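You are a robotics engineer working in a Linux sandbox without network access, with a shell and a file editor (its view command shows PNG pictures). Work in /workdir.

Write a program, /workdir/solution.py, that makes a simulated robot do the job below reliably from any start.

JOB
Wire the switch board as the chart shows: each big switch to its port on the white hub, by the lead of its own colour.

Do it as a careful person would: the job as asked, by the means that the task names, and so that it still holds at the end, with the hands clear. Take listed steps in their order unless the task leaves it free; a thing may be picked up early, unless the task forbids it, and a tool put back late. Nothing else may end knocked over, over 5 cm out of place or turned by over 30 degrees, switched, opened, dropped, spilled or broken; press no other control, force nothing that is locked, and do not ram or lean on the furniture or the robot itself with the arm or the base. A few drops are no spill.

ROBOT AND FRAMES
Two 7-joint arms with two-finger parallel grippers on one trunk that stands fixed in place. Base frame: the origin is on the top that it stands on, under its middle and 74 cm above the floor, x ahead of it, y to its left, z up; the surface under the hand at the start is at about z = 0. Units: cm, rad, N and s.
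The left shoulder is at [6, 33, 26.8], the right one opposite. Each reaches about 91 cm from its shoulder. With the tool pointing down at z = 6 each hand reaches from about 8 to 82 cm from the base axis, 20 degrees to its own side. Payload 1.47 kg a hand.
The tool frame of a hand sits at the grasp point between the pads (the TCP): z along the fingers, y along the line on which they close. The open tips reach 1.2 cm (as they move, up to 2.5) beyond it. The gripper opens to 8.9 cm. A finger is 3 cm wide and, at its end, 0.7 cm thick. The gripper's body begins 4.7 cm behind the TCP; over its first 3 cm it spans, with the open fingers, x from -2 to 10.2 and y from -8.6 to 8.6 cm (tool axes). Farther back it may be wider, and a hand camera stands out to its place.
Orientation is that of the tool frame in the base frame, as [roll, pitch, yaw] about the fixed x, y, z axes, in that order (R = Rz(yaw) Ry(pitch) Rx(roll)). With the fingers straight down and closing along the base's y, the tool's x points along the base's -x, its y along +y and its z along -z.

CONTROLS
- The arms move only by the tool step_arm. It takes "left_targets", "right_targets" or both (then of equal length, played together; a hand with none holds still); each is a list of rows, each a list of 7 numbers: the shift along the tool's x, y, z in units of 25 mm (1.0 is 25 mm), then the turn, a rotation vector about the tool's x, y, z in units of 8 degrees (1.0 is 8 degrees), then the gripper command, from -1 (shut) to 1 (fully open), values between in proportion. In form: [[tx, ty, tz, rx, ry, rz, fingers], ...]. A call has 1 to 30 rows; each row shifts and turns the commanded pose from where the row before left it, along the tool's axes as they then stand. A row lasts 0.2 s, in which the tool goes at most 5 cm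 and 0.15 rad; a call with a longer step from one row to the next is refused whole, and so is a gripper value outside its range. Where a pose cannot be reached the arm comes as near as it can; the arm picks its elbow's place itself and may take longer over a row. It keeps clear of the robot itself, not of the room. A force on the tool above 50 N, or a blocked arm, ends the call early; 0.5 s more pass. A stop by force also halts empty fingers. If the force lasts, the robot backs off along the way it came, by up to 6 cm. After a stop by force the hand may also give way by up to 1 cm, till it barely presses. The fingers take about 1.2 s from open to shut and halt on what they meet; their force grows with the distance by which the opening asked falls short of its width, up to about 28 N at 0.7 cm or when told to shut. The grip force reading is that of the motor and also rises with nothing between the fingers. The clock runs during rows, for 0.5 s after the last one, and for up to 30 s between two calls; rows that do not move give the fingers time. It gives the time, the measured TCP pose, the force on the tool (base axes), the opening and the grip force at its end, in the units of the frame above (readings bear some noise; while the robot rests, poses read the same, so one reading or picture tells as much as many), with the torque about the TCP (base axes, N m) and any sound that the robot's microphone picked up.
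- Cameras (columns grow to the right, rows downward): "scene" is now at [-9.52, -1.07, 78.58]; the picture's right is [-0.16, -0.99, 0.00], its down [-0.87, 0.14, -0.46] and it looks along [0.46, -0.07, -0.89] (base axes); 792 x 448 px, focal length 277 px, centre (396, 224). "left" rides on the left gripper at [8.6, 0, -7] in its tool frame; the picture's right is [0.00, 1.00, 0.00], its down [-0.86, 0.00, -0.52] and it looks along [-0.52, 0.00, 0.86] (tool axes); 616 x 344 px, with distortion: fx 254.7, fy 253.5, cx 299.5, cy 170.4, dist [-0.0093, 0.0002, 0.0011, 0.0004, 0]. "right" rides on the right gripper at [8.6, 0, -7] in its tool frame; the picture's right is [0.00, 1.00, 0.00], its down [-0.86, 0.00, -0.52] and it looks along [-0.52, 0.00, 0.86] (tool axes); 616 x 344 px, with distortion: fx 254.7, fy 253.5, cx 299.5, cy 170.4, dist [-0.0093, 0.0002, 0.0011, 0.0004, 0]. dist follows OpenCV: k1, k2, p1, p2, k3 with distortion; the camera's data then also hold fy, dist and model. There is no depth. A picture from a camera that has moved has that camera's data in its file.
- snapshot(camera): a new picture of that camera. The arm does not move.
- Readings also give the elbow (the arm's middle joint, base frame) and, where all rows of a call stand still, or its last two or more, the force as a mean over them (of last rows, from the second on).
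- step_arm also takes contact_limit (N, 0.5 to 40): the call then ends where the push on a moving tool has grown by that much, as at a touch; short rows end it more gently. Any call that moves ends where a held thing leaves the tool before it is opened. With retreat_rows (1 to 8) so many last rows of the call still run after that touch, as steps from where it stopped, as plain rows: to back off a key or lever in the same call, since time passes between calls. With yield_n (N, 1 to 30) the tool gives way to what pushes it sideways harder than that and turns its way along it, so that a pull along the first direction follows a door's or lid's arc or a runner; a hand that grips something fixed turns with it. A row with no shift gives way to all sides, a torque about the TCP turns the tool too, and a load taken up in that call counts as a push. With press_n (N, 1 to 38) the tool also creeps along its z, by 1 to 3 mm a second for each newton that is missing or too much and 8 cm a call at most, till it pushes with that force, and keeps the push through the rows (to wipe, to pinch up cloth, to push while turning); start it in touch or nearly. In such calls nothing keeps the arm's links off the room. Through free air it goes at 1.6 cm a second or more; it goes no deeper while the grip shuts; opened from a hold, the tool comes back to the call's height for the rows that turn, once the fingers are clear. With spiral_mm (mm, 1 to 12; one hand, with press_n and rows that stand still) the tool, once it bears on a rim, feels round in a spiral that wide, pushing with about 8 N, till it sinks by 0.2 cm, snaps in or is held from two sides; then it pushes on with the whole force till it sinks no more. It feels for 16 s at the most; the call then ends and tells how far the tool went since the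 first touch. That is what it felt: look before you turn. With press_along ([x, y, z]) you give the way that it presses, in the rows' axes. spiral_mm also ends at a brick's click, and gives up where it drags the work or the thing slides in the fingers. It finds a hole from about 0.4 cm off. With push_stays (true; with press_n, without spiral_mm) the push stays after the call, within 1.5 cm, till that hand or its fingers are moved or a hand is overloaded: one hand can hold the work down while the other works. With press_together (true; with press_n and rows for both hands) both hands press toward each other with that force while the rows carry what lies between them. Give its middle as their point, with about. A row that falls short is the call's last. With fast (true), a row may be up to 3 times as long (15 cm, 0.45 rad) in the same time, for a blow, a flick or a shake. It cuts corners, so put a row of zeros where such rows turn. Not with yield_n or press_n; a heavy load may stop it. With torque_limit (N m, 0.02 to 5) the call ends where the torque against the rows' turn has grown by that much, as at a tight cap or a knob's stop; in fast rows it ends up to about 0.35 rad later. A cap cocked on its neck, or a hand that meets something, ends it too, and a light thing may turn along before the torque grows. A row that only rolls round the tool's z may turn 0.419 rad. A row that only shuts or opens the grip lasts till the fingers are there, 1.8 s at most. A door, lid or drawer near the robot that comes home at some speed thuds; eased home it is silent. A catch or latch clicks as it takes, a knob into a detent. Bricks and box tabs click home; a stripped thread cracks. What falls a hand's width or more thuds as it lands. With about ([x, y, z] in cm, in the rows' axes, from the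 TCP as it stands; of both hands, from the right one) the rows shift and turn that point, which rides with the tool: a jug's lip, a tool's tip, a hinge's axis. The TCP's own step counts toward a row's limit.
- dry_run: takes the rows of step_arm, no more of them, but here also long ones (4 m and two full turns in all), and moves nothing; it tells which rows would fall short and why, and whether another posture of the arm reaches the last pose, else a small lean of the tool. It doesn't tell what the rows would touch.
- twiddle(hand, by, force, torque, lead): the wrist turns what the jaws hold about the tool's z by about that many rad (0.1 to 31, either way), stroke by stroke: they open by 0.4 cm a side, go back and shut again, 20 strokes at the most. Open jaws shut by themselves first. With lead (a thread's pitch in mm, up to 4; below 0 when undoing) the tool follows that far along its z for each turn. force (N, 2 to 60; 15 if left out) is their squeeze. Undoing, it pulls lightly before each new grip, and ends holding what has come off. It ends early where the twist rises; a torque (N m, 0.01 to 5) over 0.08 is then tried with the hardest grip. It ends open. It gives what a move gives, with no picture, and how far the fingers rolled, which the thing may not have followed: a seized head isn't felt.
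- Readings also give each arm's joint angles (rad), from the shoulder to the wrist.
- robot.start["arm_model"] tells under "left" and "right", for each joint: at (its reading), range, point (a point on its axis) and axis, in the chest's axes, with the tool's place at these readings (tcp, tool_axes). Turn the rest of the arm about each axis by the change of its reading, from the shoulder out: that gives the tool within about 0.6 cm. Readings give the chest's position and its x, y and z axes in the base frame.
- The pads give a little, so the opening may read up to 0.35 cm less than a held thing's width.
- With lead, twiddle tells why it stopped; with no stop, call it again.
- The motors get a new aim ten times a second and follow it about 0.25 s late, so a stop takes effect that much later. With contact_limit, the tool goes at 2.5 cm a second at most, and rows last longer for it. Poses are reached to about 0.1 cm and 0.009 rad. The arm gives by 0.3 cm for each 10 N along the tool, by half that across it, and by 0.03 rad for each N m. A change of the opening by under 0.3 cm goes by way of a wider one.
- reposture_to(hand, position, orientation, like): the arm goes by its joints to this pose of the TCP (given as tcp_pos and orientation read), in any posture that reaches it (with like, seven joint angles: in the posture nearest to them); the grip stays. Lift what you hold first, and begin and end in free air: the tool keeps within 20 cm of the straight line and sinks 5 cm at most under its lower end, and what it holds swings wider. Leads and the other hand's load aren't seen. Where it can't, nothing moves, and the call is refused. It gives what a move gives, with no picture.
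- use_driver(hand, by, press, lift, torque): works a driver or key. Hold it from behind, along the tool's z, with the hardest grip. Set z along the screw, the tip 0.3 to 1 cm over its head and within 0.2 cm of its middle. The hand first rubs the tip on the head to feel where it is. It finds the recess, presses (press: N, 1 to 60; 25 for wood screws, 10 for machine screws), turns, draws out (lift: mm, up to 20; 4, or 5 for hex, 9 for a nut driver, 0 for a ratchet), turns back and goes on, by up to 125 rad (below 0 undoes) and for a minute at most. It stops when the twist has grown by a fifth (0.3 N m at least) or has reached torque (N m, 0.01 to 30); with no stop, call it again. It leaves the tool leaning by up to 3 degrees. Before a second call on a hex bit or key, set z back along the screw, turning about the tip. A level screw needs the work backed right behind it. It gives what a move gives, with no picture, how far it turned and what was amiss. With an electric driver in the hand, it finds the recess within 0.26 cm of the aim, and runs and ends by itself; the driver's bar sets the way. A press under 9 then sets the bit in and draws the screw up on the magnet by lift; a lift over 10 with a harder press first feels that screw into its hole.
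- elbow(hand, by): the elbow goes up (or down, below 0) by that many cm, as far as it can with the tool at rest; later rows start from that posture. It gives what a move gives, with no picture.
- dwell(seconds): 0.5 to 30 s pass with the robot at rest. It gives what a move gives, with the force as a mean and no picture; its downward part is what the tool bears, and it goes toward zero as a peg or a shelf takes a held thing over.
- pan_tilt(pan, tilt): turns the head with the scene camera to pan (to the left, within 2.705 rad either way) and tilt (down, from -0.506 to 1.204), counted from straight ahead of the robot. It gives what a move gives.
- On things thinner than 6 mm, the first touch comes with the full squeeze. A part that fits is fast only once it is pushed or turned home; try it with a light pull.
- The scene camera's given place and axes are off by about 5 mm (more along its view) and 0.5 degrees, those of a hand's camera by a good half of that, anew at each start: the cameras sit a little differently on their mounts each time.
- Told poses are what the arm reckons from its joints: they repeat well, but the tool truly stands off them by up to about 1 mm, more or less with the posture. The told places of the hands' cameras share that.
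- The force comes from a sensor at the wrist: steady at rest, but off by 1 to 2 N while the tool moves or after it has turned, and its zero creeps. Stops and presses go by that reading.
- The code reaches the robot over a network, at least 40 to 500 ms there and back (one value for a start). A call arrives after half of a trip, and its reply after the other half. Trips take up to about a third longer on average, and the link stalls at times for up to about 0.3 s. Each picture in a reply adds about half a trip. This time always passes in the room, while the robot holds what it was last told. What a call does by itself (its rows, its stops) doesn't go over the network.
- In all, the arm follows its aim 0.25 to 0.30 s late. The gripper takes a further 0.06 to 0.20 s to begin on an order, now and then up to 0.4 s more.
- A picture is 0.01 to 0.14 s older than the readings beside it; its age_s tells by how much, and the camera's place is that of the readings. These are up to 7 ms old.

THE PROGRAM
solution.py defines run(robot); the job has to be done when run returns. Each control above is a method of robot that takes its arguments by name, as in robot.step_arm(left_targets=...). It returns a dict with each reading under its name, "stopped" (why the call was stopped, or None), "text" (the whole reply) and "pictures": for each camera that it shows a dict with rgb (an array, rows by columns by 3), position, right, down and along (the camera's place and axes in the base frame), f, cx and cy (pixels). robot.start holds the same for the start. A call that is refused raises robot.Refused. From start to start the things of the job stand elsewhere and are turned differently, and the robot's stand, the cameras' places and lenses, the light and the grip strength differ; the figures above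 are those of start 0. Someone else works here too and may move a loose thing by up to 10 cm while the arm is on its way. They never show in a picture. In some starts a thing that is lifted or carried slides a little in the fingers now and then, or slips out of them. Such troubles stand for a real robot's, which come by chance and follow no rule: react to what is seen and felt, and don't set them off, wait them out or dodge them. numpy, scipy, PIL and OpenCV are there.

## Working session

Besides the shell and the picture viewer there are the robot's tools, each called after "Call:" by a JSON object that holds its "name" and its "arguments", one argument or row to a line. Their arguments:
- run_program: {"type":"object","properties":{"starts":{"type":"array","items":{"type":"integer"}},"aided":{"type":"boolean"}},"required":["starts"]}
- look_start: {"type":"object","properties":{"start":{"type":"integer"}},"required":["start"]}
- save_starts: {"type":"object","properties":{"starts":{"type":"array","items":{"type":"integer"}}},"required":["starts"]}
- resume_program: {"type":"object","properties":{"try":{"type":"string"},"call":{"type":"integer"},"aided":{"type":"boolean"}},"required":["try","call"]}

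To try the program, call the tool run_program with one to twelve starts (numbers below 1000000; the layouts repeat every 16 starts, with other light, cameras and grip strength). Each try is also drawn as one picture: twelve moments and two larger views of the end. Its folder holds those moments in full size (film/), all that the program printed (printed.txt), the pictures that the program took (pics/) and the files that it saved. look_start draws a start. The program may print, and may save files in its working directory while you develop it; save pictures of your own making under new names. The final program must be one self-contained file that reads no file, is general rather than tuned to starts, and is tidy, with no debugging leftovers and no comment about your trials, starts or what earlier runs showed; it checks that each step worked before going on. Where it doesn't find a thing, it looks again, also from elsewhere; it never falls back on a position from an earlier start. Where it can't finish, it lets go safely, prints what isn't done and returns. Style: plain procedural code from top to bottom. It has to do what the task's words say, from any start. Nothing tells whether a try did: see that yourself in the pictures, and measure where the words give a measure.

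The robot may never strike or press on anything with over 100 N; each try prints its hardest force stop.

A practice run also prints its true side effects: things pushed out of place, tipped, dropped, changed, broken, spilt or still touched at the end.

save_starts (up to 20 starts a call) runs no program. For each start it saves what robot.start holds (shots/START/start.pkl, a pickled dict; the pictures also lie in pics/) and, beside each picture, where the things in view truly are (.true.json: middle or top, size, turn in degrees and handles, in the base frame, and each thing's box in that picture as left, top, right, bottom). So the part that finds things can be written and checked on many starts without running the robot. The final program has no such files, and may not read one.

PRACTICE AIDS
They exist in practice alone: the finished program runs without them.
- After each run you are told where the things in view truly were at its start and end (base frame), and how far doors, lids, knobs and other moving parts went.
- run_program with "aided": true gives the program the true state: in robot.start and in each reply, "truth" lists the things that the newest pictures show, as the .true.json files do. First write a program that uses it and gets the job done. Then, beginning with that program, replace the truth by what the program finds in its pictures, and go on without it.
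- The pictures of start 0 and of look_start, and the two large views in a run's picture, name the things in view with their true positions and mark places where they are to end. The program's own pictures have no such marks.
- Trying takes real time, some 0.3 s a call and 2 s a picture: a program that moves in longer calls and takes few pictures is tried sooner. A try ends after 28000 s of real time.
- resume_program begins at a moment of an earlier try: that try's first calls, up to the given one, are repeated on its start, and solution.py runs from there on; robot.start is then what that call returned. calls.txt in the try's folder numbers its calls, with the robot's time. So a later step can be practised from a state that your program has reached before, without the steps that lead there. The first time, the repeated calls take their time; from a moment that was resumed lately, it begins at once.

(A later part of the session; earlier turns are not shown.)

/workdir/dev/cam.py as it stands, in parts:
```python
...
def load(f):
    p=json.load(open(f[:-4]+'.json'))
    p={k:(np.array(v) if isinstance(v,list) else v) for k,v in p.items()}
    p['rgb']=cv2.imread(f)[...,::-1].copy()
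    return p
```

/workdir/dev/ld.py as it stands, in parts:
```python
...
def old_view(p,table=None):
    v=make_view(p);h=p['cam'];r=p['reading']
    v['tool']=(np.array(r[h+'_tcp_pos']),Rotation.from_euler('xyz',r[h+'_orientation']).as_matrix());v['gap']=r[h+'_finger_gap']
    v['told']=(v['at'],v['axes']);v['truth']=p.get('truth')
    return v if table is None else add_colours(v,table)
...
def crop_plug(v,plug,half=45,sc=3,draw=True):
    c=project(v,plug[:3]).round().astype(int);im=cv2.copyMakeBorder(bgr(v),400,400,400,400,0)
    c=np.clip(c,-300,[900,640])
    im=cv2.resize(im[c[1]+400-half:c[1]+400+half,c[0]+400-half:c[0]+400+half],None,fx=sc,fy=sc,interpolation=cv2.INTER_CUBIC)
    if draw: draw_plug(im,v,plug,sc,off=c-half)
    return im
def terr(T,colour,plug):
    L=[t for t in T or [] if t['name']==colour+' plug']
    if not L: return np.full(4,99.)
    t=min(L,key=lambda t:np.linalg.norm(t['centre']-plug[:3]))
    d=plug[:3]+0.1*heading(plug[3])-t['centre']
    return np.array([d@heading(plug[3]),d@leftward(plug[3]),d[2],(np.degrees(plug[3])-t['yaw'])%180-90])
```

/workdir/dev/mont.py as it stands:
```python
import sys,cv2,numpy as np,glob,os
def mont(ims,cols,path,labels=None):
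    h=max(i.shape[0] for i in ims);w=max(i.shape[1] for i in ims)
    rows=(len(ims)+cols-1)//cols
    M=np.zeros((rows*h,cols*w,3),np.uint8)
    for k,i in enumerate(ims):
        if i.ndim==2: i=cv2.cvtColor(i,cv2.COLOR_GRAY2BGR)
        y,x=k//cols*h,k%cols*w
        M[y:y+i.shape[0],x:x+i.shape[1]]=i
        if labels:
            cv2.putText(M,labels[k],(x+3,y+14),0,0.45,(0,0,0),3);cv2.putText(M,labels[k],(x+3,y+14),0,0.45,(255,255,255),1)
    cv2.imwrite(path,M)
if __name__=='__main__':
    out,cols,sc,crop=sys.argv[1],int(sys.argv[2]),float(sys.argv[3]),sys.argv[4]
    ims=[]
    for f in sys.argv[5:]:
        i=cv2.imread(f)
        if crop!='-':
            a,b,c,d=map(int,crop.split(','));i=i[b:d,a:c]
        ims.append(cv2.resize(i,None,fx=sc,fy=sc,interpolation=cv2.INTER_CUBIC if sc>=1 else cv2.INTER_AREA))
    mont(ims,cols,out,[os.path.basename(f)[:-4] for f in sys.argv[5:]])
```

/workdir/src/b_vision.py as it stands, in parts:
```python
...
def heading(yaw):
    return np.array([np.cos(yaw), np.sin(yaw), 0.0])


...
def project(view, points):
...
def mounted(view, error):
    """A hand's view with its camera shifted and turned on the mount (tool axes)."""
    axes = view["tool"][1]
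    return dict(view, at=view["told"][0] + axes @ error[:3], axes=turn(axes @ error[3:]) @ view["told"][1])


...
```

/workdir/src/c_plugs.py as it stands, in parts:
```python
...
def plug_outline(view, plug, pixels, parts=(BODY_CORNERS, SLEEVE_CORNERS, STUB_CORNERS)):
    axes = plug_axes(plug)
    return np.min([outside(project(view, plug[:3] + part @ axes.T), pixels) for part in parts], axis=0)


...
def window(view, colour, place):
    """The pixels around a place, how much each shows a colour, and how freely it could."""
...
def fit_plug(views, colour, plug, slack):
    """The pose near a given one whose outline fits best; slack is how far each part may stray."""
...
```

View /workdir/v/a.png

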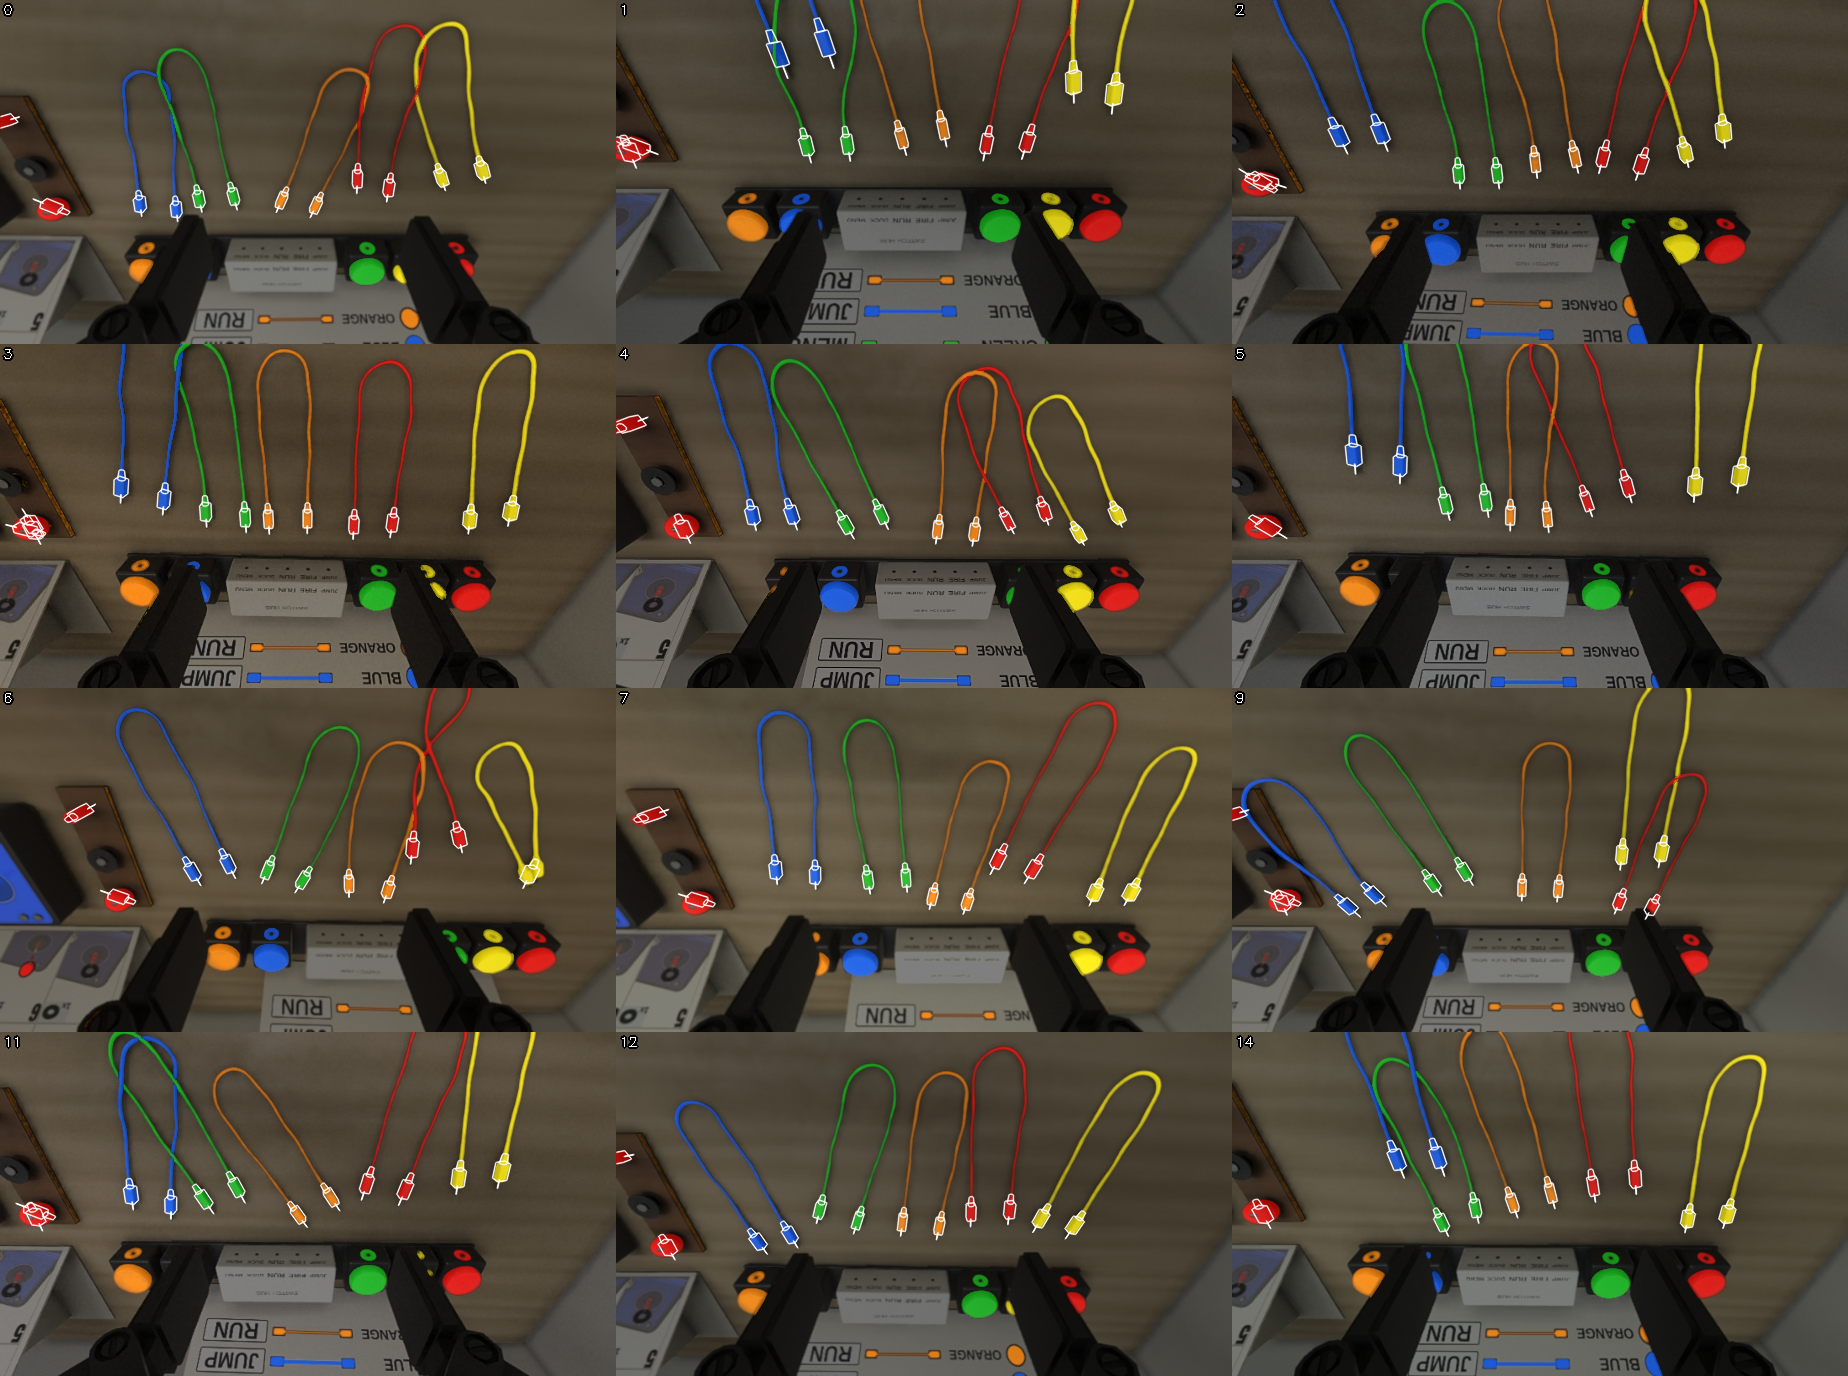

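```bash
cd /workdir && cat > dev/t6.py <<'E'
exec(open('dev/ld.py').read())
C=pickle.load(open('dev/cal005b.pkl','rb'))
ims=[];lb=[];EE={c:[] for c in COLOURS};PR={c:[] for c in COLOURS};E6=[]
for s in C:
    P=pickle.load(open(f'runs/005_start{s}/mypics.pkl','rb'))
    err,so,tab=C[s]
    for k in range(4,len(P),2):
        a,b=[mounted(old_view(p,tab),err) for p in P[k:k+2]]
        tcp,A=b['tool'];yaw=np.arctan2(-A[1,0],-A[0,0]);g=tcp*[1,1,0]+0.6*heading(yaw)+0.6*UP
        T=[t for t in a['truth']+b['truth'] if 'plug' in t['name']]
        c=min(T,key=lambda t:np.linalg.norm(t['centre']-g))['name'].split()[0]
        p=fit_plug([a,b],c,np.r_[g,yaw,0,0],FLAT);EE[c].append(terr(T,c,p))
        q=fit_plug([a,b],c,p,(1,1,.1,.5,.1,.1));E6.append(np.r_[terr(T,c,q),q[4:]])
        for v in (a,b):
            px,own,free=window(v,c,p[:3]);d=plug_outline(v,p,px);db=plug_outline(v,p,px,[BODY_CORNERS]);t=v['tint'][px[:,1].astype(int),px[:,0].astype(int)]
            PR[c].append([np.median(t[(abs(d-x)<0.5)&(db<=d)]) for x in (-5,-3,-2,-1,0,1,2,3,5)])
        if s in (3,4,7): ims+=[crop_plug(v,p,40,3) for v in (a,b)]
for c in COLOURS: print(c,np.median(EE[c],0),np.std(EE[c],0),np.median(PR[c],0),np.percentile(np.array(PR[c])[:,0],[0,100]))
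print(np.median(E6,0),np.percentile(abs(E6-np.median(E6,0)),[68,95],axis=0))
mont(ims,10,'v/a.png')
E
python3 dev/t6.py
```

```text
red [-0.198  0.013  0.     0.441] [0.058 0.042 0.    0.605] [0.246 0.232 0.21  0.155 0.102 0.058 0.026 0.015 0.01 ] [0.229 0.27 ]
orange [-0.203  0.006  0.     0.025] [0.064 0.049 0.    0.342] [0.22  0.216 0.193 0.146 0.106 0.058 0.026 0.014 0.01 ] [0.208 0.231]
yellow [-0.206 -0.019  0.    -0.285] [0.078 0.051 0.    0.29 ] [0.214 0.206 0.184 0.147 0.113 0.079 0.034 0.018 0.011] [0.203 0.23 ]
green [-0.147 -0.003  0.     0.471] [0.068 0.051 0.    0.483] [0.174 0.164 0.139 0.099 0.059 0.024 0.012 0.007 0.006] [0.159 0.187]
blue [-0.139  0.021  0.     0.364] [0.071 0.039 0.    0.371] [0.302 0.288 0.252 0.192 0.119 0.054 0.018 0.008 0.007] [0.283 0.32 ]
[-0.126  0.025 -0.079  0.142  0.034  0.121] [[0.083 0.061 0.095 0.907 0.036 0.044]
 [0.169 0.114 0.23  1.356 0.074 0.093]]
```

View /workdir/v/a.png

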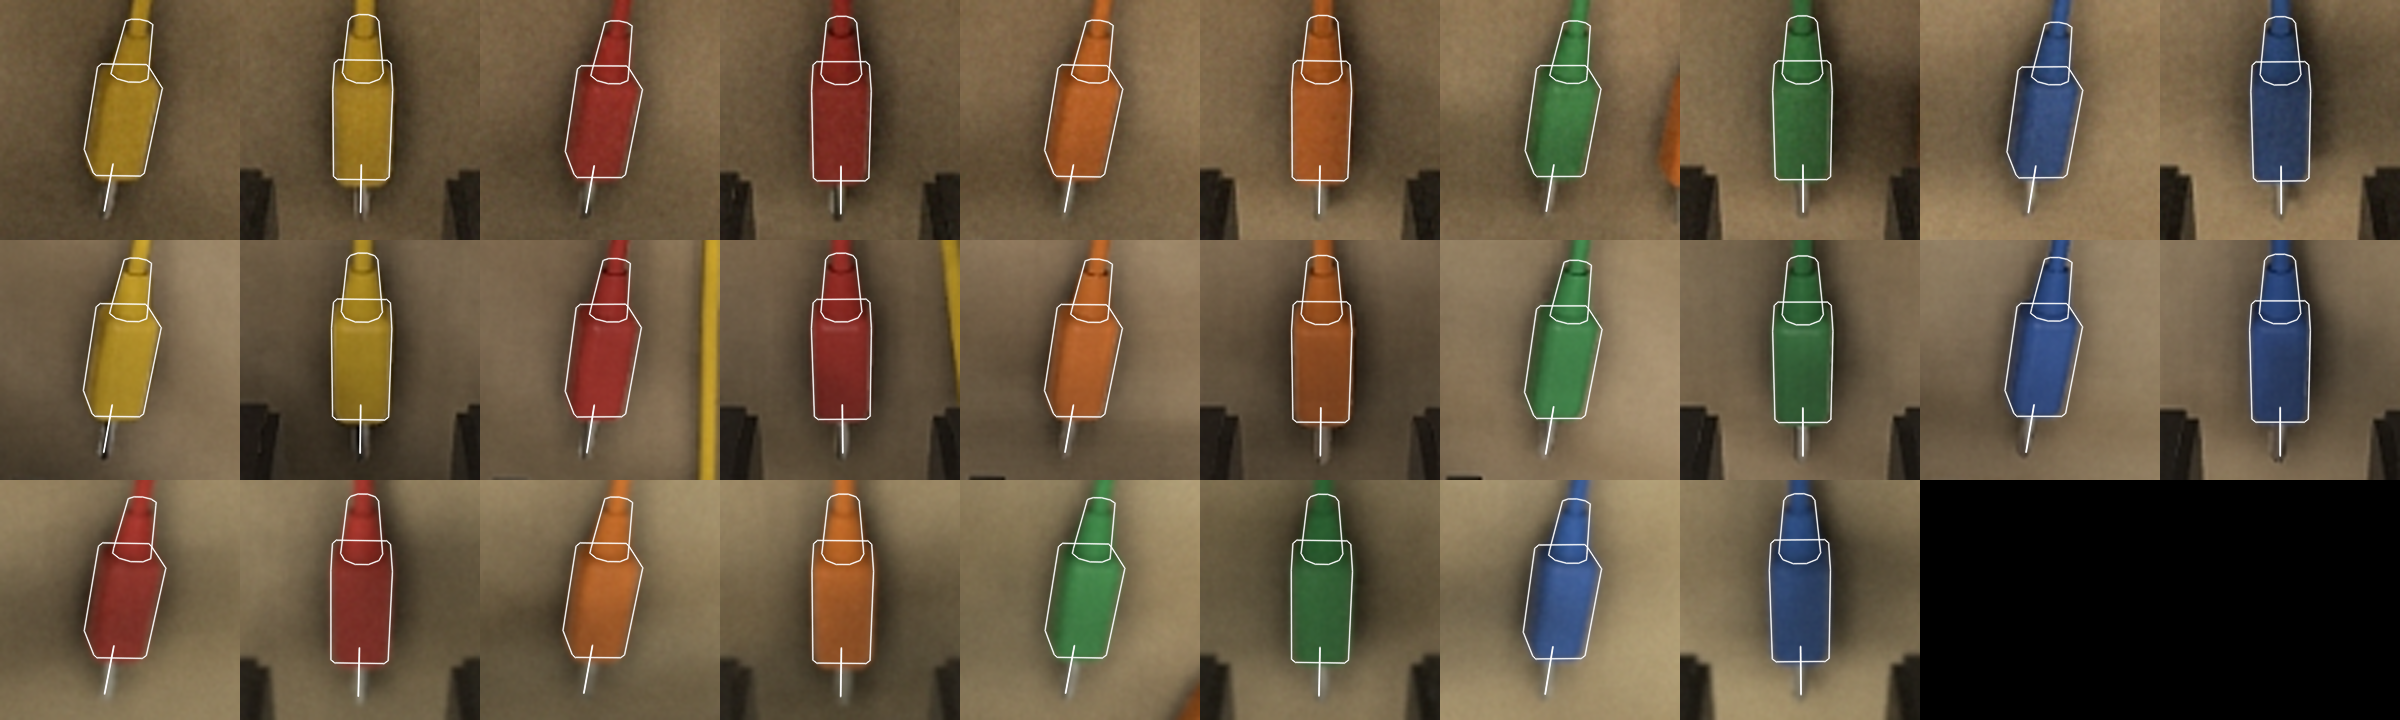

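```bash
cd /workdir && cat > dev/t7.py <<'E'
exec(open('dev/ld.py').read())
C=pickle.load(open('dev/cal005b.pkl','rb'))
D=[];CL=list(COLOURS)
for s in [0,2,3,4,5,7,9,11]:
    P=pickle.load(open(f'runs/005_start{s}/mypics.pkl','rb'))
    err,so,tab=C[s]
    for k in range(4,len(P),2):
        a,b=[mounted(old_view(p,tab),err) for p in P[k:k+2]]
        tcp,A=b['tool'];yaw=np.arctan2(-A[1,0],-A[0,0]);g=tcp*[1,1,0]+0.6*heading(yaw)+0.6*UP
        T=[t for t in a['truth']+b['truth'] if 'plug' in t['name']]
        t=min(T,key=lambda t:np.linalg.norm(t['centre']-g));c=t['name'].split()[0]
        p=fit_plug([a,b],c,np.r_[g,yaw,0,0],FLAT);e=terr(T,c,p)
        for v in (a,b):
            px,own,free=window(v,c,p[:3]);d=plug_outline(v,p,px);m=(abs(d)<7)&(free>0.9)&(px[:,1]>project(v,p[:3]-3*heading(p[3]))[1]);px=px[m]
            D.append((v,CL.index(c),p,px,v['tint'][px[:,1].astype(int),px[:,0].astype(int)],e[0]))
def res(x):
    L,ch,sl,r1,r2,rc=x[:6];h=x[6:11];o=x[11:16]
    parts=[np.concatenate([SIGNS*(np.array([L,.6,.6])-ch+ch*a) for a in np.eye(3)]),np.r_[r1*RING+[-L,0,0],r2*RING+[-sl,0,0]],np.r_[rc*RING+[-sl,0,0],rc*RING+[-3.6,0,0]]]
    return np.concatenate([np.clip(0.5-plug_outline(v,p+np.r_[o[c]*heading(p[3]),0,0,0],px,parts)/2.5,0,1)-np.clip(0.5+(t/h[c]-1)*0.9,0,1) for v,c,p,px,t,e in D])
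r=least_squares(res,np.r_[1.2,.15,2.3,.42,.3,.18,.11,.11,.115,.07,.13,[.1]*5],x_scale=np.r_[[1]*6,[.1]*5,[1]*5],max_nfev=12)
print(r.x,np.sqrt(np.mean(r.fun**2)),[np.mean([d[5]+r.x[11+c] for d in D if d[1]==c]).round(3) for c in range(5)])
E
time python3 dev/t7.py
```

```text
[1.402 0.261 2.301 0.489 0.281 0.212 0.12  0.119 0.122 0.077 0.144 0.022 0.019 0.012 0.02  0.008] 0.07424169070888793 [np.float64(-0.17), np.float64(-0.179), np.float64(-0.181), np.float64(-0.124), np.float64(-0.116)]
real	0m13.624s
user	0m15.202s
sys	0m1.148s
```

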